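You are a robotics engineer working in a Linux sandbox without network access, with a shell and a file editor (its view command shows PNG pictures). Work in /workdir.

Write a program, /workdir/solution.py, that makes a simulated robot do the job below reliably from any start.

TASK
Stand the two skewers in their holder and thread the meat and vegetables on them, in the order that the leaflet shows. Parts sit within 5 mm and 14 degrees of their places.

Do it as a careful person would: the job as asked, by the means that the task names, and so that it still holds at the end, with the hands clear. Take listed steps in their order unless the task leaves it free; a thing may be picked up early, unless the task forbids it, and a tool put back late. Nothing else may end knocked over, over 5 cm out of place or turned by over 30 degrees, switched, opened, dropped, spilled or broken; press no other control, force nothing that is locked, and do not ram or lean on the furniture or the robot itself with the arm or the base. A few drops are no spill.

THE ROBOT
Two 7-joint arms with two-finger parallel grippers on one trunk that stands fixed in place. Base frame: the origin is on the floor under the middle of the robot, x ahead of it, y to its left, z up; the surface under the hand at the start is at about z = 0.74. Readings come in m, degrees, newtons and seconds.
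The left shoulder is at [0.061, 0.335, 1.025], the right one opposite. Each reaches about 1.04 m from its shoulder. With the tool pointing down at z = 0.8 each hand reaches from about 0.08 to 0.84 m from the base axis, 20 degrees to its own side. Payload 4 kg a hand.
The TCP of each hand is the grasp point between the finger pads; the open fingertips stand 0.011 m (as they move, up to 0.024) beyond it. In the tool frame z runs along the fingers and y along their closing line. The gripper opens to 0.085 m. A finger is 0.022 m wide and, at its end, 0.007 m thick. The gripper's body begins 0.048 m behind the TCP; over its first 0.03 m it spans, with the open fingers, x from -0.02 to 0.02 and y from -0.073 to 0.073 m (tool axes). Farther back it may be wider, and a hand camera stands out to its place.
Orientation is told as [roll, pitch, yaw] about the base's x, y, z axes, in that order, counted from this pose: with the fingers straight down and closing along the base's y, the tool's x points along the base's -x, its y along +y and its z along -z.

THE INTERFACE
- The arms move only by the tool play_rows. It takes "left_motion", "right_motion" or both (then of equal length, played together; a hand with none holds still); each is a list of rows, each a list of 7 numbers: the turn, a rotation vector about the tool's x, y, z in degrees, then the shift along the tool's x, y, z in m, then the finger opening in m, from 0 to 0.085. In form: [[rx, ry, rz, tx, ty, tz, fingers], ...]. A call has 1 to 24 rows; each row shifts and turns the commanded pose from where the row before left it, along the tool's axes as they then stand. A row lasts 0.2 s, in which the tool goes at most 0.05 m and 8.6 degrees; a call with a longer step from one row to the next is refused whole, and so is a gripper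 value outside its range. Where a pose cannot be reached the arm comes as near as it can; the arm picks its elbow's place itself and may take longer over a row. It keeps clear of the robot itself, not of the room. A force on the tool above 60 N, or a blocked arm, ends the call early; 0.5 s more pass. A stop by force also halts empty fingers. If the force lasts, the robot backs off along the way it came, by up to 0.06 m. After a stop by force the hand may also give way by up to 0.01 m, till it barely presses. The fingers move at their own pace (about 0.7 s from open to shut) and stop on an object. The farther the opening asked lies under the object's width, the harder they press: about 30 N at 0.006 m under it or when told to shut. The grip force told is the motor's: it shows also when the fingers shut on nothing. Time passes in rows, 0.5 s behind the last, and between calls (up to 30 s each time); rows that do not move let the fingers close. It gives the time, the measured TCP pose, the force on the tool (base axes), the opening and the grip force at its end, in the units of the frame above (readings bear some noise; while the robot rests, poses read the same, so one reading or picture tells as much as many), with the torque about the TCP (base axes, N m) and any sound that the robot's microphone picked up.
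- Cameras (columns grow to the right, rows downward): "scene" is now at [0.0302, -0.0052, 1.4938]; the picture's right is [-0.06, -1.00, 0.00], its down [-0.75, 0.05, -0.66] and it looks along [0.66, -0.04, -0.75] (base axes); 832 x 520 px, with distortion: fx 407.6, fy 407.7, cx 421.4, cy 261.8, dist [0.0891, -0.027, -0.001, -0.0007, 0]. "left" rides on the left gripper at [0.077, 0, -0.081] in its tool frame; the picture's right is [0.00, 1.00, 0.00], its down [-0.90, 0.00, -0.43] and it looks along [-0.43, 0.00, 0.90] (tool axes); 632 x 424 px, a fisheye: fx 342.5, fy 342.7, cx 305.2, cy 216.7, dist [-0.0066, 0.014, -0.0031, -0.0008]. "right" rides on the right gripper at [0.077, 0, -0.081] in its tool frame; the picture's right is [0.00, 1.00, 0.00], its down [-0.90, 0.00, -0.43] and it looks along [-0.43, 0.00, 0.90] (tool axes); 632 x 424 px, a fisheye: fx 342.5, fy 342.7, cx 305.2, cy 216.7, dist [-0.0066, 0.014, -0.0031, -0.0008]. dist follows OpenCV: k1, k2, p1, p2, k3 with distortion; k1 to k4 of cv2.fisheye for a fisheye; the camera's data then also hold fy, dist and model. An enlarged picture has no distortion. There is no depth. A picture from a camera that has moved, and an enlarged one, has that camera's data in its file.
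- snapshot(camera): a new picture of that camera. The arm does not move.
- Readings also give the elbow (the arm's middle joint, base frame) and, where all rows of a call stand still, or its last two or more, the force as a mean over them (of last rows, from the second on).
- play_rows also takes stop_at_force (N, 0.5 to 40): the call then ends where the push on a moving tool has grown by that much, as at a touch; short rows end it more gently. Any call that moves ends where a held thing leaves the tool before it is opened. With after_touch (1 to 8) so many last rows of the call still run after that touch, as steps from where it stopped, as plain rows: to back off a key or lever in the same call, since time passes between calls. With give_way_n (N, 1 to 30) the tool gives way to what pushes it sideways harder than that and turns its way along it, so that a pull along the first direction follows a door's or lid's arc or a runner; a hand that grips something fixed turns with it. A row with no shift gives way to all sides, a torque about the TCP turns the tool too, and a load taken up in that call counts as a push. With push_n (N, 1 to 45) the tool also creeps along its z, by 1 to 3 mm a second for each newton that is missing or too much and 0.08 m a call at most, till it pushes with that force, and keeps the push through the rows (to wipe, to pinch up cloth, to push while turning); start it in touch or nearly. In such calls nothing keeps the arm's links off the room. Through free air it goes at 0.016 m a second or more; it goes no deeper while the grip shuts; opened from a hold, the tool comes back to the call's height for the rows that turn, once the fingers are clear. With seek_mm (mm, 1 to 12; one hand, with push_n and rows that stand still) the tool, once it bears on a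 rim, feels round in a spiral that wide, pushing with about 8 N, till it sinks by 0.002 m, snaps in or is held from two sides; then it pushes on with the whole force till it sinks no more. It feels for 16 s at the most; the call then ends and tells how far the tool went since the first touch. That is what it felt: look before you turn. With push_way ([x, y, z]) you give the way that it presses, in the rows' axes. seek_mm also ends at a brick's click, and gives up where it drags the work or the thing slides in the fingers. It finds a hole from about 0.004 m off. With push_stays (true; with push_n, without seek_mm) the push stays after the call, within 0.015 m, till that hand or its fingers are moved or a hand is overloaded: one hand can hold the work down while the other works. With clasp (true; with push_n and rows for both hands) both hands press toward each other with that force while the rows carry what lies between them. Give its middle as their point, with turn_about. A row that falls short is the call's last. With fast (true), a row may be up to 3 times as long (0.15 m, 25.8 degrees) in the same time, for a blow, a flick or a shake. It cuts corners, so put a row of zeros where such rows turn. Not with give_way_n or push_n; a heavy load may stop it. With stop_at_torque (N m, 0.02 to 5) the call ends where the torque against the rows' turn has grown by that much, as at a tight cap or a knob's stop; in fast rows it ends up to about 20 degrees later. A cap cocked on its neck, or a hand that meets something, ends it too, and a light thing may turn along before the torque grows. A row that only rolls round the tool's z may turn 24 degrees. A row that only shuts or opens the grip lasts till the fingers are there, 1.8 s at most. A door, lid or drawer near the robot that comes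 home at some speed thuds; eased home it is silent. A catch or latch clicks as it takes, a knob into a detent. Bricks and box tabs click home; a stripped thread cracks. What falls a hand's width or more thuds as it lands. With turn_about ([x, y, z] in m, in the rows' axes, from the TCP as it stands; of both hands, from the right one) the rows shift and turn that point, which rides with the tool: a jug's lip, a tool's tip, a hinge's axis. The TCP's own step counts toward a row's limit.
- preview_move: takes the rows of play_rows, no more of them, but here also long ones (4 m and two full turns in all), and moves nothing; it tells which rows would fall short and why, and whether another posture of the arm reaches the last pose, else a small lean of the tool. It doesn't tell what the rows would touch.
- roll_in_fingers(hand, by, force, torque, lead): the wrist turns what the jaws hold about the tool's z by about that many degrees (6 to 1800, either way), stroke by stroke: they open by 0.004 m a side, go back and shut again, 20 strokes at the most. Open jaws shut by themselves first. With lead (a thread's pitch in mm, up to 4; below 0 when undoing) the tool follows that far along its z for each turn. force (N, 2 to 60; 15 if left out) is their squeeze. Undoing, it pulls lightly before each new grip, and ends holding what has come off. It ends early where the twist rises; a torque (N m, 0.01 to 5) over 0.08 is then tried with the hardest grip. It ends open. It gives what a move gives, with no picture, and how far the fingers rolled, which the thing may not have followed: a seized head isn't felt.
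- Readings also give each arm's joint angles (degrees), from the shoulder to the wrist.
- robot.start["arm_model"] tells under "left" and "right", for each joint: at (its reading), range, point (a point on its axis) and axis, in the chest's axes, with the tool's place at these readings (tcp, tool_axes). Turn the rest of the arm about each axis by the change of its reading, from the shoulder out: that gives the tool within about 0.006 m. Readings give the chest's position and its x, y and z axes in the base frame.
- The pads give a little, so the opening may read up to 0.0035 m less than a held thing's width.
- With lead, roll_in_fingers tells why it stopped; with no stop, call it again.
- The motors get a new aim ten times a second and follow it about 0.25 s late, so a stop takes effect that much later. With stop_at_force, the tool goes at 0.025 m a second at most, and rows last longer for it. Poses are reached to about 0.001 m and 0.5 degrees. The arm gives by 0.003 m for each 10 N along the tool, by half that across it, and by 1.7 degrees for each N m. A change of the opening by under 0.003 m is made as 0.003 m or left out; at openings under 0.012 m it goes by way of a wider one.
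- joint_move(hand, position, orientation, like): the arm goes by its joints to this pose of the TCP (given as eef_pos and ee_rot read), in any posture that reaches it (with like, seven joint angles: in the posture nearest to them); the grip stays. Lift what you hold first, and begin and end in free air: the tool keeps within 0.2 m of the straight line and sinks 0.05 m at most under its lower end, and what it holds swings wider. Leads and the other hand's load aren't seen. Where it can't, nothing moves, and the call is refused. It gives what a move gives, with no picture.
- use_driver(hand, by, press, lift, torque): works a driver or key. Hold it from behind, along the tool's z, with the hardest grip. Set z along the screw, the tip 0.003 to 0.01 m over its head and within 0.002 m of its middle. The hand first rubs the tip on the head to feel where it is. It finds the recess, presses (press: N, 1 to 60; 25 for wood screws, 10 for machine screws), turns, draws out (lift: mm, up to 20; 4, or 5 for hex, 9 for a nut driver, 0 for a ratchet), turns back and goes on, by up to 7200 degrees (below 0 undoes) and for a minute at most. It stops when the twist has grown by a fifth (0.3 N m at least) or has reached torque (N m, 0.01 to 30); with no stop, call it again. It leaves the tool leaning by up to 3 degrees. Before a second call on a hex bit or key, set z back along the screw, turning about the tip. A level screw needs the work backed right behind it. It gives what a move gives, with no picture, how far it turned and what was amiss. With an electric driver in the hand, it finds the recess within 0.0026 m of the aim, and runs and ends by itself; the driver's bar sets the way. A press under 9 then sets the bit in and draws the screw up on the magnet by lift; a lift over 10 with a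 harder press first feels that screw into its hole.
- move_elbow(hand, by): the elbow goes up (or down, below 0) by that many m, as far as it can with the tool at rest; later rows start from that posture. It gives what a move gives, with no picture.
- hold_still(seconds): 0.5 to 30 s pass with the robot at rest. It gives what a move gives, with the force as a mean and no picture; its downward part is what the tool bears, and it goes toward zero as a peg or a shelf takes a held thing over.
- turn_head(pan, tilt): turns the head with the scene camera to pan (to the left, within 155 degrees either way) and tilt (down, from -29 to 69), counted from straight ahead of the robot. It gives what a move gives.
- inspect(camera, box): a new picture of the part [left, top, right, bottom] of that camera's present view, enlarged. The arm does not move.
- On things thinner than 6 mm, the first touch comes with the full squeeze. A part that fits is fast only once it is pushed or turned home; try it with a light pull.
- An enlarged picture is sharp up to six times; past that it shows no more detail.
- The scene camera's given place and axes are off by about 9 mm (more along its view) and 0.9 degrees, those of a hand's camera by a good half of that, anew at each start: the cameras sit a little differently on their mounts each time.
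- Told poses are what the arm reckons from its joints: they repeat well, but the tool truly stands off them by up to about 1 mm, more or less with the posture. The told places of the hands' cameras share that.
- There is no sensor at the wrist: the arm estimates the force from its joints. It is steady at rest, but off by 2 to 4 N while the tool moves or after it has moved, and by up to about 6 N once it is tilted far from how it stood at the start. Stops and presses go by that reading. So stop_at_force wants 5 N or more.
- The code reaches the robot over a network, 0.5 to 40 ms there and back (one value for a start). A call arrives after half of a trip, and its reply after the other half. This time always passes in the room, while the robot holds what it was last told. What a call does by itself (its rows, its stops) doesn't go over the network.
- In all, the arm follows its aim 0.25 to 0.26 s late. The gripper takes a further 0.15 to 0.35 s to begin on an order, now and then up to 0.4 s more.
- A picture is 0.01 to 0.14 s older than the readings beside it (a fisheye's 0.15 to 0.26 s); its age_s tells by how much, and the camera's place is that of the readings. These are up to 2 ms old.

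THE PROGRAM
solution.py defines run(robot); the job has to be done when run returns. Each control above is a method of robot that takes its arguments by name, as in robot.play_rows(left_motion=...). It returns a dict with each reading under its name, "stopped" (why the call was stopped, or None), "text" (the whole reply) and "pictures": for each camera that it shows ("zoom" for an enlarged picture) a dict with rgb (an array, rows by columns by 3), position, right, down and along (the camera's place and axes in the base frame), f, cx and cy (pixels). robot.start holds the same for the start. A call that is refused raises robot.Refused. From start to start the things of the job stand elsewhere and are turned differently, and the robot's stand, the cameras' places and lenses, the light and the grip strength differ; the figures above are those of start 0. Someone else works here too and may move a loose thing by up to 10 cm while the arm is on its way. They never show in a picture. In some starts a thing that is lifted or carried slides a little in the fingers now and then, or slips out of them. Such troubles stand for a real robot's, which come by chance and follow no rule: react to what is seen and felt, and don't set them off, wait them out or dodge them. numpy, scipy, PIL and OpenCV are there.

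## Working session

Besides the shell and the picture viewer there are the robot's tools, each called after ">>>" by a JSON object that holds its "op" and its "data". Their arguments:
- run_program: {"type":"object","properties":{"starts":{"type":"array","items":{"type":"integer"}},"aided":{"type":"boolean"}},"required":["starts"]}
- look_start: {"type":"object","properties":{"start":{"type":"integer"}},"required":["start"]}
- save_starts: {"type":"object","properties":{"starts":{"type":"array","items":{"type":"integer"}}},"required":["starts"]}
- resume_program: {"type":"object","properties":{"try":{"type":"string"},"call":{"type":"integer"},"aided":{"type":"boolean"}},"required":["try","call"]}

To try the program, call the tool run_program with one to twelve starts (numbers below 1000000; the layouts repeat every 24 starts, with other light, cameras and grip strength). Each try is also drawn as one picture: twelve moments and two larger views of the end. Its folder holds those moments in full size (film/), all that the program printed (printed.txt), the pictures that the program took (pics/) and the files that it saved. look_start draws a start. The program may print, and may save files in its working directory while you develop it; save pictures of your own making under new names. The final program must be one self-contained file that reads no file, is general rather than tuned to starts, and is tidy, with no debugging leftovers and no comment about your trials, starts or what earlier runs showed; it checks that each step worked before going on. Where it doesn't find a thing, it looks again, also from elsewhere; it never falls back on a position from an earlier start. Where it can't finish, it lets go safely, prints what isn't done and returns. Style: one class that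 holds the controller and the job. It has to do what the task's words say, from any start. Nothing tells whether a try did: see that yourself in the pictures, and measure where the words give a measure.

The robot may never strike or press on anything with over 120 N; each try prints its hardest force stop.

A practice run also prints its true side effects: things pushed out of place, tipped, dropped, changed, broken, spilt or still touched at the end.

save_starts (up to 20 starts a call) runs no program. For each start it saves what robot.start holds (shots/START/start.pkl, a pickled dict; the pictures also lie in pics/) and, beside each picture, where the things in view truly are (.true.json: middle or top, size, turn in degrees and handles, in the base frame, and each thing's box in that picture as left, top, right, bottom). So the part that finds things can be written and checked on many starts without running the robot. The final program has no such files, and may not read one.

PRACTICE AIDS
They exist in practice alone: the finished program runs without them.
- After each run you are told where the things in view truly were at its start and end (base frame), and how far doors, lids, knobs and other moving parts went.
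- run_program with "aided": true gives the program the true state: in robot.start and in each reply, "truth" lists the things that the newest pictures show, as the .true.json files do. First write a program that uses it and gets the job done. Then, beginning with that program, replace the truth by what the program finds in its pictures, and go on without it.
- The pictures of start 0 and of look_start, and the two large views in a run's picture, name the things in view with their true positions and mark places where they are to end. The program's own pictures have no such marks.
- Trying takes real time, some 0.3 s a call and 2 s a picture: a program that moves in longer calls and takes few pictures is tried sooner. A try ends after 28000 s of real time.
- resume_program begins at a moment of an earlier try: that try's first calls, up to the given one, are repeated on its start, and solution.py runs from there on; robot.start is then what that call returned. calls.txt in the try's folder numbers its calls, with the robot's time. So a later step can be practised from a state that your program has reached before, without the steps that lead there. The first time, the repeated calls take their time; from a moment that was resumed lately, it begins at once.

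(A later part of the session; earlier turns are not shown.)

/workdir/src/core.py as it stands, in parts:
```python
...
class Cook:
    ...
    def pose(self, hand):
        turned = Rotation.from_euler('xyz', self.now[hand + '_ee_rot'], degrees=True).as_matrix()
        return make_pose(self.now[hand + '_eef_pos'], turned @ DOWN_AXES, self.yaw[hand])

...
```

```bash
cd /workdir && cat > tb.sh <<'E'
#!/bin/bash
# tb.sh run start [before] : context of troubles
grep -v "   pic\|   elbow" runs/$(printf %03d $1)_start$2/out.txt | grep -B${3:-8} -A${4:-0} "TROUBLE" | sed 's/ err \[[^]]*\] q \[[^]]*\] ey [-0-9.]*//; s/; the commanded pose.*//' | cut -c1-${5:-190}
E
chmod +x tb.sh; ./tb.sh 12 0 7; echo ======; ./tb.sh 12 7 7
```

```text
   fingers l (0.0386) 0.0389 0.1
   mv 144 l 1 [737.7 29.4 817.3|231 5 15] g 38.9 0.1 
   mv 147 l 1 [741.9 26.4 772.5|231 5 15] g 38.9 0.0 
   fingers l (0.0299) 0.03 0.0
   fingers l (0.0331, 0.0282) 0.0292 1.9
   fingers l (0.0314, 0.0270) 0.0289 4.0
   !! ['stopped in row 4 (left hand): the held thing left the tool
TROUBLE what the left hand carried slipped out
--
   la[630 121] la[888 -68] la[ 776 -282] la[ 757 -147] la[920 -70] ch[636 273] ch[648 353] ch[697 130] ch[ 871 -159] pe[ 760 -374] pe[ 637 -423] on[ 549 -261] to[ 592 -320] ({middle=[557.8 -
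193/287 > examine {kind=chicken centre=[871.0 -159.2 753.5]}
   fingers r (0.0850) 0.0853 0.1
   mv 198 r 1 [785.2 -196.0 821.0|192 -17 30] g 85.3 0.1 
   mv 200 r 1 [753.0 -153.7 820.8|192 22 40] g 85.3 0.1 
   {kind=chicken centre=[866.4 -162.8 771.9] flat=False tilt=23 yaw=89} TRUE [0.694, 0.128, 0.765] err [172.4 -290.8 6.9] yaw -167.0 tilt 0
200/296 > plan_move {kind=chicken centre=[866.4 -162.8 771.9] flat=False tilt=23 yaw=89} right
TROUBLE there is no way to move the chicken
--
   mv 210 l 1 [780.0 -14.7 821.5|154 6 46] g 85.3 0.1 
   {kind=lamb centre=[873.9 -68.3 771.9] flat=False tilt=15 yaw=54} TRUE [0.75, -0.147, 0.76] err [123.9 78.7 11.9] yaw -10.0 tilt 0
210/313 > plan_move {kind=lamb centre=[873.9 -68.3 771.9] flat=False tilt=15 yaw=54} left
  313 -> ({hand=left pose=[865.9 -59.6 781.7|144 14 68] width=0.0340 hold=0.0060 put_tilt=65.0000 cost=3.7560}, [761.3 252.7 782.2|225 0 65])
210/313 > take {kind=lamb centre=[873.9 -68.3 771.9] flat=False tilt=15 yaw=54} {hand=left pose=[865.9 -59.6 781.7|144 14 68] width=0.0340 hold=0.0060 put_tilt=65.0000 cost=3.7560}
   fingers l (0.0430) 0.0435 0.1
   mv 214 l 1 [872.1 -50.9 825.4|144 14 68] g 43.5 0.1 
TROUBLE the lamb has moved
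--
  336 -> {hand=right socket=left pose=[555.5 -88.7 776.1|90 0 -20] way=[942.7 -0.0 -333.8]}
   fingers r (0.0240) 0.0243 0.1
   mv 230 r 1 [555.5 -88.7 821.1|90 0 -20] g 24.3 0.0 
   stripe 2.403 [-0.1 -0.0 -0.0]
   mv 233 r 1 [555.5 -88.7 776.1|90 0 -20] g 24.3 0.1 
   fingers r (0) 0.0059 28.5
   !! ['stopped in row 4 (right hand): the held thing left the tool
TROUBLE what the right hand carried slipped out
--
   stripes 0.05 0.96
   la[630 121] la[749 181] la[ 776 -282] ch[636 273] ch[650 355] ch[697 130] ch[ 884 -173] pe[ 760 -374] pe[ 637 -423] on[ 549 -261] to[ 592 -321] ({middle=[557.4 -22.7 758.0] way=[26.2 -999
288/439 > examine {kind=chicken centre=[883.8 -172.8 753.5]}
   mv 292 r 1 [796.7 -155.5 826.9|191 23 23] g 85.3 0.1 
   mv 294 r 3 [858.4 -291.5 877.0|191 0 26] g 85.3 0.1 
   {kind=chicken centre=[875.5 -174.0 773.0] flat=False tilt=28 yaw=78} TRUE [0.694, 0.128, 0.765] err [181.5 -302.0 8.0] yaw -167.0 tilt 0
294/448 > plan_move {kind=chicken centre=[875.5 -174.0 773.0] flat=False tilt=28 yaw=78} right
TROUBLE there is no way to move the chicken
--
   stripes 0.18 0.61
   stripes 0.05 0.83
   la[630 121] la[752 182] la[896 -70] la[ 776 -282] la[929 -71] ch[637 273] ch[647 353] ch[697 130] ch[ 879 -161] pe[ 760 -374] pe[ 637 -423] on[ 549 -261] to[ 592 -321] ({middle=[557.4 -22
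298/458 > examine {kind=lamb centre=[928.9 -71.0 754.0]}
   fingers l (0.0850) 0.0853 0.0
   mv 303 l 1 [815.0 -32.0 820.2|155 -6 46] g 85.3 0.1 
   mv 305 l 1 [841.0 20.6 839.3|155 32 39] g 85.3 0.1 
TROUBLE the lamb is not where it was
--
   mv 314 r 1 [764.0 -178.0 816.1|191 14 44] g 85.3 0.0 
   {kind=chicken centre=[873.1 -170.3 772.5] flat=False tilt=28 yaw=70} TRUE [0.694, 0.128, 0.765] err [179.1 -298.3 7.5] yaw -167.0 tilt 0
314/485 > plan_move {kind=chicken centre=[873.1 -170.3 772.5] flat=False tilt=28 yaw=70} right
  487 -> ({hand=right pose=[864.6 -170.9 780.9|188 4 45] width=0.0385 hold=0.0110 put_tilt=65.0000 cost=10.8589}, [582.6 -452.2 773.2|135 0 65])
314/487 > take {kind=chicken centre=[873.1 -170.3 772.5] flat=False tilt=28 yaw=70} {hand=right pose=[864.6 -170.9 780.9|188 4 45] width=0.0385 hold=0.0110 put_tilt=65.0000 cost=10.8589}
   fingers r (0.0475) 0.0473 0.2
   mv 318 r 1 [864.1 -167.5 825.7|188 4 45] g 47.3 0.0 
TROUBLE the chicken has moved
======
   fingers r (0.0343) 0.0348 0.0
   !! ['stopped in row 1 (right hand): the held thing left the tool
   fingers r (0.0375, 0.0326) 0.0348 2.2
   !! ['stopped in row 1 (right hand): the held thing left the tool
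   fingers r (0.0358, 0.0315) 0.032 2.2
   fingers r (0.0347, 0.0305) 0.0316 10.0
   !! ['stopped in row 4 (right hand): the held thing left the tool
TROUBLE what the right hand carried slipped out
--
   mv 361 l 1 [626.0 89.7 820.5|105 0 60] g 39.2 0.1 
   mv 364 l 1 [626.6 90.3 775.5|105 0 60] g 39.2 0.1 
   fingers l (0.0299) 0.03 0.1
   fingers l (0.0331, 0.0282) 0.0296 2.9
   fingers l (0.0314, 0.0274) 0.0291 8.0
   slot [8.6 0.7 7.0] change [-0.2 0.5 -0.4] TRUE [0.63, 0.079, 0.766] err [-1.1 0.8 -0.0] yaw 106.0 tilt 0
   !! ['stopped in row 4 (left hand): the held thing left the tool
TROUBLE what the left hand carried slipped out
--
   mv 469 r 1 [687.0 -471.9 775.4|250 0 60] g 40.0 0.1 
   fingers r (0.0307) 0.0308 0.1
   fingers r (0.0339, 0.0290) 0.0304 2.0
   fingers r (0.0322, 0.0279) 0.03 4.8
   slot [8.1 0.2 7.1] change [-0.4 0.1 -0.6] TRUE [0.691, -0.461, 0.766] err [-0.4 -1.2 -0.5] yaw -110.0 tilt 0
   mv 476 r 1 [686.9 -471.7 820.5|250 -0 60] g 30.0 4.3 
   !! ['heard: thud', 'stopped in row 10 (right hand): the held thing left the tool
TROUBLE what the right hand carried slipped out
```

```bash
cd /workdir && ./tb.sh 12 4 7 | head -90
```

```text
   mv 78 r 1 [670.0 -530.1 1050.0|180 0 22] g 85.1 0.1 
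   fingers l (0.0430) 0.0428 0.1
   mv 83 l 1 [659.7 -124.5 816.5|221 10 15] g 42.8 0.0 
   mv 86 l 1 [664.7 -130.6 772.2|221 10 15] g 42.8 0.0 
   fingers l (0.0343) 0.0347 0.1
   fingers l (0.0375, 0.0326) 0.0331 12.6
   !! ['stopped in row 4 (left hand): the held thing left the tool
TROUBLE the left arm fell short: stopped in row 4 (left hand): the held thing left the tool
--
   fingers r (0.0412) 0.0416 0.1
   mv 105 r 1 [744.4 -136.8 816.7|201 -0 0] g 41.6 0.1 
   mv 108 r 1 [744.4 -137.2 771.7|201 -0 0] g 41.6 0.0 
   fingers r (0.0325) 0.0324 0.0
   fingers r (0.0357, 0.0308) 0.032 3.5
   fingers r (0.0340, 0.0302) 0.0311 25.5
   !! ['stopped in row 2 (right hand): the held thing left the tool
TROUBLE the right arm fell short: stopped in row 2 (right hand): the held thing left the tool
--
   fingers l (0.0394) 0.04 0.0
   mv 536 l 1 [618.5 143.3 820.4|156 0 60] g 40.0 0.0 
   mv 539 l 1 [618.9 143.1 775.4|156 0 60] g 40.0 0.1 
   fingers l (0.0307) 0.0311 0.1
   fingers l (0.0339, 0.0290) 0.0295 25.5
   slot [1.2 0.6 12.8] change [0.0 0.4 0.0] TRUE [0.629, 0.139, 0.761] err [-0.2 -0.8 -0.0] yaw 156.0 tilt 0
   !! ['stopped in row 3 (left hand): the held thing left the tool
TROUBLE what the left hand carried slipped out
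--
   mv 630 r 1 [639.6 -404.1 820.7|200 -0 60] g 31.7 6.2 
   mv 634 r 2 [720.4 -171.0 1013.7|270 0 60] g 31.7 6.6 
   mv 635 r 1 [720.4 -171.0 987.7|270 0 60] g 31.7 5.8 
   mv 636 r 1 [720.4 -171.0 987.7|270 0 60] g 31.7 6.3 
   mv 637 r 1 [720.4 -171.0 987.7|270 0 60] g 31.7 5.5 
   mv 638 r 1 [720.4 -171.0 987.7|270 0 60] g 31.7 6.0 
   slot [3.1 0.7 12.9] change [0.4 0.0 0.7] TRUE [0.72, -0.159, 0.974] err [0.7 0.3 -0.0] yaw 89.0 tilt 0
TROUBLE the pepper has slid in the fingers
--
   mv 707 r 1 [508.0 -457.7 890.1|196 -8 45] g 40.9 0.1 
   mv 713 r 1 [582.9 -448.7 820.4|224 0 60] g 40.9 0.0 
   mv 716 r 1 [583.5 -448.9 775.4|224 0 60] g 40.9 0.0 
   fingers r (0.0325) 0.0328 0.0
   fingers r (0.0357, 0.0308) 0.0311 24.9
   slot [2.1 0.6 11.4] change [0.0 0.4 0.0] TRUE [0.592, -0.441, 0.762] err [-0.3 -0.6 -0.0] yaw -136.0 tilt 1
   !! ['stopped in row 3 (right hand): the held thing left the tool
TROUBLE what the right hand carried slipped out
--
732/1217 > take {kind=pepper centre=[651.1 -400.7 762.0] flat=True tilt=0 yaw=19} {hand=right pose=[653.6 -399.9 779.4|199 -0 -12] width=0.0322 hold=0.0061 put_tilt=-12.0000 cost=0.7299}
   fingers r (0.0412) 0.0412 0.0
   mv 737 r 1 [653.6 -399.9 824.4|199 -0 -12] g 41.2 0.0 
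   mv 740 r 1 [653.8 -400.1 779.4|199 -0 -12] g 41.2 0.1 
   fingers r (0.0325) 0.032 0.1
   fingers r (0.0357, 0.0308) 0.0308 23.6
   !! ['stopped in row 2 (right hand): the held thing left the tool
TROUBLE what the right hand carried slipped out
--
   fingers r (0.0412) 0.0412 0.0
   mv 802 r 1 [650.9 -402.0 822.7|199 -0 0] g 41.2 0.0 
   mv 805 r 1 [651.1 -401.9 777.7|199 -0 0] g 41.2 0.1 
   fingers r (0.0325) 0.0324 0.0
   fingers r (0.0357, 0.0308) 0.032 2.5
   fingers r (0.0340, 0.0298) 0.0304 25.8
   !! ['stopped in row 2 (right hand): the held thing left the tool
TROUBLE what the right hand carried slipped out
--
   mv 889 r 1 [582.4 -428.7 820.0|227 -0 60] g 31.7 4.1 
   mv 893 r 2 [720.6 -170.1 1013.0|270 0 60] g 31.7 4.8 
   mv 894 r 1 [720.6 -170.1 987.0|270 0 60] g 31.7 4.4 
   mv 895 r 1 [720.6 -170.1 987.0|270 0 60] g 31.7 4.3 
   mv 896 r 1 [720.6 -170.1 987.0|270 0 60] g 31.7 4.2 
   mv 897 r 1 [720.6 -170.1 987.0|270 0 60] g 31.7 4.6 
   slot [3.4 0.6 11.7] change [0.4 0.0 0.7] TRUE [0.72, -0.159, 0.975] err [1.3 0.6 -0.2] yaw 89.0 tilt 0
TROUBLE the pepper has slid in the fingers
--
   mv 938 r 1 [585.7 128.4 820.1|247 0 60] g 32.0 4.4 
   mv 941 r 2 [720.4 -170.3 1013.1|270 0 60] g 32.0 4.3 
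   mv 942 r 1 [720.4 -170.3 987.1|270 0 60] g 32.0 3.7 
   mv 943 r 1 [720.4 -170.3 987.1|270 0 60] g 32.0 4.6 
   mv 944 r 1 [720.4 -170.3 987.1|270 0 60] g 32.0 4.3 
   mv 946 r 1 [720.4 -170.3 987.1|270 0 60] g 32.0 4.5 
   slot [3.2 0.8 11.9] change [0.4 -0.0 0.6] TRUE [0.72, -0.158, 0.973] err [0.6 0.3 0.5] yaw -89.0 tilt 0
TROUBLE the pepper has slid in the fingers
--
   mv 988 r 1 [582.6 -427.3 820.9|226 0 60] g 31.7 4.1 
   mv 992 r 2 [720.4 -170.4 1013.9|270 0 60] g 31.7 4.9 
   mv 993 r 1 [720.4 -170.4 987.9|270 0 60] g 31.7 5.1 
   mv 994 r 1 [720.4 -170.4 987.9|270 0 60] g 31.7 4.3 
   mv 995 r 1 [720.4 -170.4 987.9|270 0 60] g 31.7 4.5 
   mv 996 r 1 [720.4 -170.4 987.9|270 0 60] g 31.7 4.6 
   slot [2.6 0.7 12.4] change [0.4 -0.1 0.7] TRUE [0.72, -0.159, 0.974] err [0.7 0.5 -0.1] yaw 89.0 tilt 0
TROUBLE the pepper has slid in the fingers
--
```

```bash
cd /workdir && wc -l src/core.py && sed -n 1,420p src/core.py
```

```text
1554 src/core.py
"""Stands the two skewers in their holder and threads the food on them, layer by layer.

Lengths are in metres and angles in degrees. A pose is [x, y, z, yaw, roll, tilt]: at yaw 180 the
hand's camera faces away from the robot, and a positive tilt leans the fingers to the camera's side.
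"""
from itertools import islice, product
from types import SimpleNamespace

import cv2
import numpy as np
from scipy.optimize import least_squares
from scipy.signal import fftconvolve
from scipy.spatial.transform import Rotation

# The leaflet's order, from the guard up. Each hand serves the skewer on its own side.
RECIPE = {'left': ('lamb', 'onion', 'lamb', 'pepper', 'lamb'),
          'right': ('chicken', 'pepper', 'chicken', 'tomato', 'chicken')}
SIDE = {'left': 1, 'right': -1}
OTHER = {'left': 'right', 'right': 'left'}

# Food: half sizes (along the slot, across it, along the hole) and the roundness of the outline.
FOOD = {'lamb': (np.array([.0170, .0148, .0140]), 1.26),
        'chicken': (np.array([.0175, .0152, .0135]), 1.37),
        'pepper': (np.array([.0154, .0161, .0100]), 1.55),
        'onion': (np.array([.0163, .0152, .0090]), 1.40),
        'tomato': (np.array([.0170, .0170, .0145]), 1.70)}
SLOT = np.array([.00345, .00166])

# Colours as stretches of log chroma round white: direction, least and greatest strength.
COLOURS = {'plain': (0, 0, .02), 'table': (-76, .11, .17), 'blue': (134, .4, .8),
           'rest': (-45, .28, .36), 'handle': (-56, .40, .55), 'chicken': (-66, .42, 1.),
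           'yellow': (-76, .8, 1.5), 'lamb': (-2, .35, 1.3), 'tomato': (-29, .85, 1.5),
           'pepper': (-129, .35, 1.4), 'onion': (43, .17, 1.2)}
SHADED = {'lamb': 'rest', 'tomato': 'lamb', 'chicken': 'handle'}
WHITE_FROM_TABLE = np.array([-.03, .12])
UNSEEN = 255

# Heights, and sizes of the holder and the skewers.
TABLE = .74
REST, PLATE, BOARD, BARS, RIM = TABLE + .004, TABLE + .006, TABLE + .012, TABLE + .022, TABLE + .041
SOCKET_OFFSET = .06
HANDLE, HANDLE_RADIUS, GUARD, GRIP_AT, LENGTH = .052, .007, .061, .085, .214
BLADE_WIDE, BLADE_THIN = .006, .0025
TIP = PLATE + LENGTH
WALL = .71

# The robot.
SHOULDER = {hand: np.array([.061, .335 * side, 1.025]) for hand, side in SIDE.items()}
UPPER_ARM, FOREARM, WRIST = .42, .314, .3095
CAMERA_PLACE = np.array([.0775, 0, -.081])
CAMERA_LEAN = 25.5
STRAIGHT = np.array([0., 15, 0, 105, 0, 0, 0])
ELBOW_PLAY = .07
OPEN = .085
PAD = .011
THREAD_TILT = 60
HOVER = .045

# The left hand's poses for calibrating: x and y from the holder, height, yaw from straight ahead, tilt.
TOUR = ((-.1, .12, .14, 40, 22), (-.14, .06, .16, 0, 5), (-.14, .08, .14, -55, 20), (-.05, .12, .12, -100, 50),
        (-.16, .1, .15, -120, 0), (-.16, .12, .16, -160, -10))

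# The map of the table.
CELL = .002
MAP_ORIGIN = np.array([.36, -.9])
MAP = np.stack(np.meshgrid(np.arange(340), np.arange(900), indexing='ij'), -1) * CELL + MAP_ORIGIN

UP = np.array([0., 0, 1])
DOWN_AXES = np.diag([-1., 1, -1])


def unit(vector):
    return vector / np.linalg.norm(vector)


def spin(axis, degrees):
    return cv2.Rodrigues(np.radians(degrees) * np.asarray(axis, float))[0]


def bearing(vector):
    return np.degrees(np.arctan2(vector[1], vector[0]))


def angle(a, b):
    return np.degrees(np.arccos(np.clip(unit(a) @ unit(b), -1, 1)))


def near_turn(degrees, centre):
    return centre + (degrees - centre + 180) % 360 - 180


def axes(pose):
    """The tool's axes at a pose, as columns."""
    return spin(UP, pose[3]) @ spin((1, 0, 0), pose[4]) @ spin((0, 1, 0), pose[5]) @ DOWN_AXES


def make_pose(position, tool_axes, near_yaw):
    yaw, roll, tilt = Rotation.from_matrix(tool_axes @ DOWN_AXES).as_euler('ZXY', degrees=True)
    return np.r_[position, near_turn(yaw, near_yaw), roll, tilt]


def shifted(pose, shift):
    return np.r_[pose[:3] + shift, pose[3:]]


def subdivide(way, length, degrees):
    poses = [way[0]]
    for a, b in zip(way, way[1:]):
        count = int(max(np.linalg.norm((b - a)[:3]) / length, np.linalg.norm((b - a)[3:]) / degrees)) + 1
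        poses += list(np.linspace(a, b, count + 1)[1:])
    return poses


def fingertip(width):
    """How far the fingertips stand beyond the TCP at an opening."""
    return np.sqrt(.05715 ** 2 - (width / 2 - .005) ** 2) - .0324


def lattice(low, high, spacing):
    lines = [np.linspace(a, b, int(np.ceil((b - a) / spacing)) + 1) for a, b in zip(low, high)]
    return np.stack(np.meshgrid(*lines), -1).reshape(-1, len(lines))


def gripper(opening, closed=None):
    """Points all over the hand, in the tool's frame, as it shuts from one opening to another."""
    inner, outer = (closed or opening) / 2, opening / 2
    tip = fingertip(2 * inner)
    half = np.vstack([lattice((-PAD, inner, tip - .012), (PAD, outer + .008, tip), .0045),
                      lattice((-PAD, inner, tip - .04), (PAD, outer + .014, tip - .018), .0075),
                      lattice((-.019, inner, tip - .052), (.019, outer + .026, tip - .04), .013),
                      lattice((-.02, 0, -.08), (.02, .063 + outer / 4, -.04), .02),
                      lattice((-.038, 0, -.14), (.038, .04, -.08), .026),
                      lattice((-.053, 0, -.125), (-.053, .02, -.085), .02),
                      lattice((.066, 0, -.115), (.098, .016, -.073), .022),
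                      lattice((.035, 0, -.17), (.088, .048, -.135), .027),
                      lattice((-.05, 0, -.36), (.05, .05, -.17), .034)])
    return np.vstack([half, half * (1, -1, 1)])


def extent(kind, directions):
    """How far a piece reaches from its middle along directions given in its own frame."""
    half, power = FOOD[kind]
    return (np.abs(directions * half) ** power).sum(-1) ** (1 / power)


def crossing(origins, directions):
    """The point nearest to several rays."""
    across = [np.eye(3) - np.outer(d, d) for d in directions]
    return np.linalg.solve(sum(across), sum(a @ o for a, o in zip(across, origins)))


def project(view, points):
    local = (np.asarray(points) - view.place) @ view.axes
    x, y, z = np.moveaxis(local, -1, 0)
    if view.model == 'fisheye':
        radius = np.hypot(x, y) + 1e-12
        off = np.arctan2(radius, z)
        gain = off * np.polyval([*view.dist[::-1], 1], off ** 2) / radius
        x, y = x * gain, y * gain
    else:
        x, y = x / np.maximum(z, 1e-6), y / np.maximum(z, 1e-6)
        if view.model:
            k1, k2, p1, p2, k3 = view.dist
            r2 = np.minimum(x * x + y * y, 2.5)
            gain = np.polyval([k3, k2, k1, 1], r2)
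            x, y = (x * gain + 2 * p1 * x * y + p2 * (r2 + 2 * x * x),
                    y * gain + 2 * p2 * x * y + p1 * (r2 + 2 * y * y))
    return np.stack([x, y], -1) * view.focal + view.centre


def ray(view, pixel):
    """The line of sight through a pixel of an enlarged picture."""
    return view.axes @ unit(np.r_[(pixel - view.centre) / view.focal, 1])


def at_height(origin, direction, z):
    return origin + direction * (z - origin[2]) / direction[2]


def lifted(xy, z):
    return np.concatenate([xy, np.full(xy.shape[:-1] + (1,), z)], -1)


def sample(view, image, points, smooth=True, outside=0):
    """What a picture shows at a grid of points."""
    pixels = project(view, points).astype(np.float32)
    mode = cv2.INTER_LINEAR if smooth else cv2.INTER_NEAREST
    return cv2.remap(image, pixels[..., 0], pixels[..., 1], mode, borderValue=outside)


def chroma(rgb):
    logs = np.log(rgb + np.float32(4))
    return logs[..., (0, 2)] - logs[..., 1:2]


def classify(rgb, white):
    tint = chroma(cv2.GaussianBlur(rgb.astype(np.float32), (0, 0), 1.2)) - white.astype(np.float32)
    tint = tint[..., 0] + 1j * tint[..., 1]
    distances = []
    for direction, least, most in COLOURS.values():
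        along = tint * np.complex64(np.exp(-1j * np.radians(direction)))
        distances.append(np.abs(along - along.real.clip(least, most)))
    return np.argmin(distances, 0).astype(np.uint8)


def coloured(classes, *names):
    return np.isin(classes, [list(COLOURS).index(name) for name in names]).astype(np.uint8)


def disc(radius):
    size = 2 * max(1, round(radius)) + 1
    return cv2.getStructuringElement(cv2.MORPH_ELLIPSE, (size, size))


def opened(mask, radius):
    return cv2.morphologyEx(mask, cv2.MORPH_OPEN, disc(radius))


def closed(mask, radius):
    return cv2.morphologyEx(mask, cv2.MORPH_CLOSE, disc(radius))


def blobs(mask):
    """Outlines of a mask's regions, the largest first."""
    found = cv2.findContours(mask, cv2.RETR_EXTERNAL, cv2.CHAIN_APPROX_NONE)[0]
    return sorted((outline[:, 0] for outline in found), key=cv2.contourArea, reverse=True)


def filled(shape, outline):
    return cv2.fillConvexPoly(np.zeros(shape, np.uint8), cv2.convexHull(np.int32(np.round(outline))), 1)


def cells(xy):
    """Column and row of places on the map."""
    return ((np.asarray(xy)[..., :2] - MAP_ORIGIN) / CELL)[..., ::-1]


def places(column_row):
    return np.asarray(column_row)[..., ::-1] * CELL + MAP_ORIGIN


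def lookup(chart, points):
    index = np.rint(cells(points)).astype(int)
    return chart[index[..., 1].clip(0, chart.shape[0] - 1), index[..., 0].clip(0, chart.shape[1] - 1)]


def footprint(points, radius=0):
    """The map's cells within a radius of the hull of some places."""
    ring = radius * np.array([(np.cos(a), np.sin(a)) for a in np.arange(16) * np.pi / 8])
    corners = np.atleast_2d(points)[:, None, :2] + ring
    return filled(MAP.shape[:2], cells(corners.reshape(-1, 2))) > 0


def clearance(heights, pose, body):
    points = pose[:3] + body @ axes(pose).T
    return (points[:, 2] - lookup(heights, points)).min()


def tangents(view, outline, count, within=None):
    """Outward normals of planes through the camera that touch an outline, where it isn't cut off."""
    turns = np.arange(count) * 2 * np.pi / count
    directions = np.c_[np.cos(turns), np.sin(turns)]
    reach = (outline - view.centre) / view.focal @ directions.T
    normals = np.c_[directions, -reach.max(0) - .5 / view.focal[0]]
    normals = normals / np.linalg.norm(normals, axis=1)[:, None] @ view.axes.T
    if within is None:
        return normals
    touch = outline[reach.argmax(0)]
    return normals[cv2.erode(within, disc(3), borderValue=0)[touch[:, 1], touch[:, 0]] > 0]


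def gaps(planes, point):
    """Signed distances of a point from planes given as pairs of a camera's place and normals."""
    return np.concatenate([normals @ (point - place) for place, normals in planes])


def stripe(view, start, end, widths, span):
    """Looks for a thin bar near a line; gives its strength and the point at its middle."""
    middle = (start + end) / 2
    across = unit(np.cross(end - start, middle - view.place))
    step = .0001
    offsets = np.arange(-span - .005, span + .005, step)
    points = np.linspace(start, end, 40)[:, None] + offsets[:, None] * across
    strip = np.log(sample(view, view.rgb, points) + np.float32(8))
    edges = np.linalg.norm(np.gradient(cv2.GaussianBlur(strip, (0, 0), 2.2, sigmaY=2), axis=1), axis=2)
    best = (0, middle)
    for width in widths:
        count = round(width / step)
        scores = np.sqrt(np.sqrt(edges[:, count:] * edges[:, :-count])).mean(0)
        centres = (offsets[count:] + offsets[:-count]) / 2
        scores[np.abs(centres) > span] = 0
        if scores.max() ** 2 / step / 1000 > best[0]:
            best = (scores.max() ** 2 / step / 1000, middle + centres[scores.argmax()] * across)
    return best


class Cook:
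    """The robot's controller and the job. A step that fails raises RuntimeError and is tried anew."""

    def __init__(self, robot):
        self.robot = robot
        self.now = robot.start
        self.arms = robot.start['arm_model']
        self.chest = np.array(robot.start['chest position'])
        self.lenses = dict(robot.start['pictures'])
        leaning = spin((0, 1, 0), -CAMERA_LEAN) @ spin(UP, 90)
        self.mounts = {'left': (CAMERA_PLACE, leaning), 'right': (CAMERA_PLACE, leaning),
                       'scene': (np.zeros(3), np.eye(3))}
        self.whites = {}
        self.opening = {hand: OPEN for hand in SIDE}
        self.yaw = {hand: 180 - side * self.joints(hand)[6] for hand, side in SIDE.items()}
        self.parked = {}
        self.holder = None
        self.sockets = {}
        self.occupied = set()
        self.standing = set()
        self.unchecked = set()
        self.blades = {}
        self.threaded = {hand: [] for hand in SIDE}
        self.held = {}
        self.ground = np.full(MAP.shape[:2], TABLE, np.float32)
        self.pieces = []
        self.laid = {}
        self.skewers = []
        self.failures = 0
        self.random = np.random.default_rng(0)

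    # ---- Arms ----------------------------------------------------------------------------------

    def joints(self, hand):
        return np.array(self.now[hand + '_joint angles'], float)

    def pose(self, hand):
        turned = Rotation.from_euler('xyz', self.now[hand + '_ee_rot'], degrees=True).as_matrix()
        return make_pose(self.now[hand + '_eef_pos'], turned @ DOWN_AXES, self.yaw[hand])

    @staticmethod
    def easy_yaw(hand, position):
        """The yaw at which the wrist is untwisted."""
        return 180 + bearing(position - SHOULDER[hand])

    def kinematics(self, hand, joints):
        """The TCP, the tool's axes, the Jacobian and the elbow at some joint angles."""
        arm = self.arms[hand]
        turned, moved, lines = np.eye(3), self.chest, []
        for axis, point, change in zip(arm['axis'], arm['point'], joints - arm['at']):
            axis, point = turned @ axis, turned @ point + moved
            lines.append((axis, point))
            turn = spin(axis, change)
            turned, moved = turn @ turned, turn @ (moved - point) + point
        tcp = turned @ arm['tcp'] + moved
        directions, points = np.array(lines).transpose(1, 0, 2)
        jacobian = np.vstack([np.cross(directions, tcp - points).T, directions.T])
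        return tcp, turned @ np.transpose(arm['tool_axes']), jacobian, points[3]

    @staticmethod
    def top_elbow(hand, wrist):
        """Where the elbow is when it is as high as it can be."""
        distance = min(np.linalg.norm(wrist - SHOULDER[hand]), UPPER_ARM + FOREARM - .001)
        along = unit(wrist - SHOULDER[hand])
        foot = (UPPER_ARM ** 2 - FOREARM ** 2 + distance ** 2) / (2 * distance)
        return SHOULDER[hand] + along * foot + unit(UP - along * along[2]) * np.sqrt(UPPER_ARM ** 2 - foot ** 2)

    def off_walls(self, point, margin):
        return self.holder is None or abs(point[1] - self.holder[1]) < WALL - margin

    def comfortable(self, hand, pose):
        """A quick test of whether the arm is likely to reach a pose."""
        fingers = axes(pose)[:, 2]
        wrist = pose[:3] - WRIST * fingers
        return (.31 < np.linalg.norm(wrist - SHOULDER[hand]) < .715 and self.off_walls(wrist, .14)
                and abs(pose[3] - self.easy_yaw(hand, wrist)) < 160
                and angle(wrist - self.top_elbow(hand, wrist), fingers) < 108)

    def rehearse(self, hand, joints, way, raising=False):
        """Follows a way with the least joint motion, as the arm does, if need be raising the elbow at
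        each of its poses. Gives the joint angles at the end, or None if a joint comes near its stop
        or the arm near a wall or the parked other arm."""
        low, high = np.transpose(self.arms[hand]['range']) + [[6, 6, 6, 15, 6, 6, 6], [-6] * 7]
        other = self.parking(OTHER[hand])
        other_wrist = other[:3] - WRIST * axes(other)[:, 2]
        other_arm = np.vstack([np.linspace(other[:3], other_wrist, 5),
                               np.linspace(other_wrist, self.top_elbow(OTHER[hand], other_wrist), 5)])
        steps = []
        for a, b in zip(way[:1] + way, way):
            steps += [(pose, False) for pose in subdivide([a, b], .03, 6)[1:]] + [(b, True)] * 50 * raising
        elbow, swinging = self.kinematics(hand, joints)[3], False
        for pose, may_swing in steps:
            wanted, before = axes(pose), elbow
            wrist = pose[:3] - WRIST * wanted[:, 2]
            rise = self.top_elbow(hand, wrist) - elbow
            swinging = may_swing and np.linalg.norm(rise) > (.04 if swinging else ELBOW_PLAY)
            if may_swing and not swinging:
                continue
            for swing in (swinging, False, False):
                tcp, tool_axes, jacobian, elbow = self.kinematics(hand, joints)
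                inverse = np.linalg.solve(jacobian @ jacobian.T + 1e-5 * np.eye(6), jacobian).T
                error = np.r_[pose[:3] - tcp, cv2.Rodrigues(wanted @ tool_axes.T)[0][:, 0]]
                joints = joints + np.degrees(inverse @ error)
                if swing:
                    gain = np.r_[np.cross(jacobian[3:, :3].T, elbow - SHOULDER[hand]) @ rise, np.zeros(4)]
                    joints = joints + 5 * unit(gain - inverse @ jacobian @ gain)
            own = np.array([pose[:3], (pose[:3] + wrist) / 2, wrist, elbow])
            outward = (elbow[1] - before[1]) * SIDE[hand] > .001
            if (np.linalg.norm(error[:3]) > .003 or (joints < low).any() or (joints > high).any()
                    or elbow[2] < 1 or (outward and not self.off_walls(elbow, .11))
                    or (self.holder is not None
                        and np.linalg.norm(own[:, None] - other_arm, axis=2).min() < .15)):
                return None
        return joints

    def ways(self, hand, start, goal, detours):
        """Ways between two poses: straight, over what is in between, then with detours."""
        def at(pose, z):
            return shifted(pose, UP * max(0, z - pose[2]))

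        yield [start, goal]
        for z in (.86, .94, 1.02):
            if z > goal[2]:
                yield [start, at(goal, z), goal]
```

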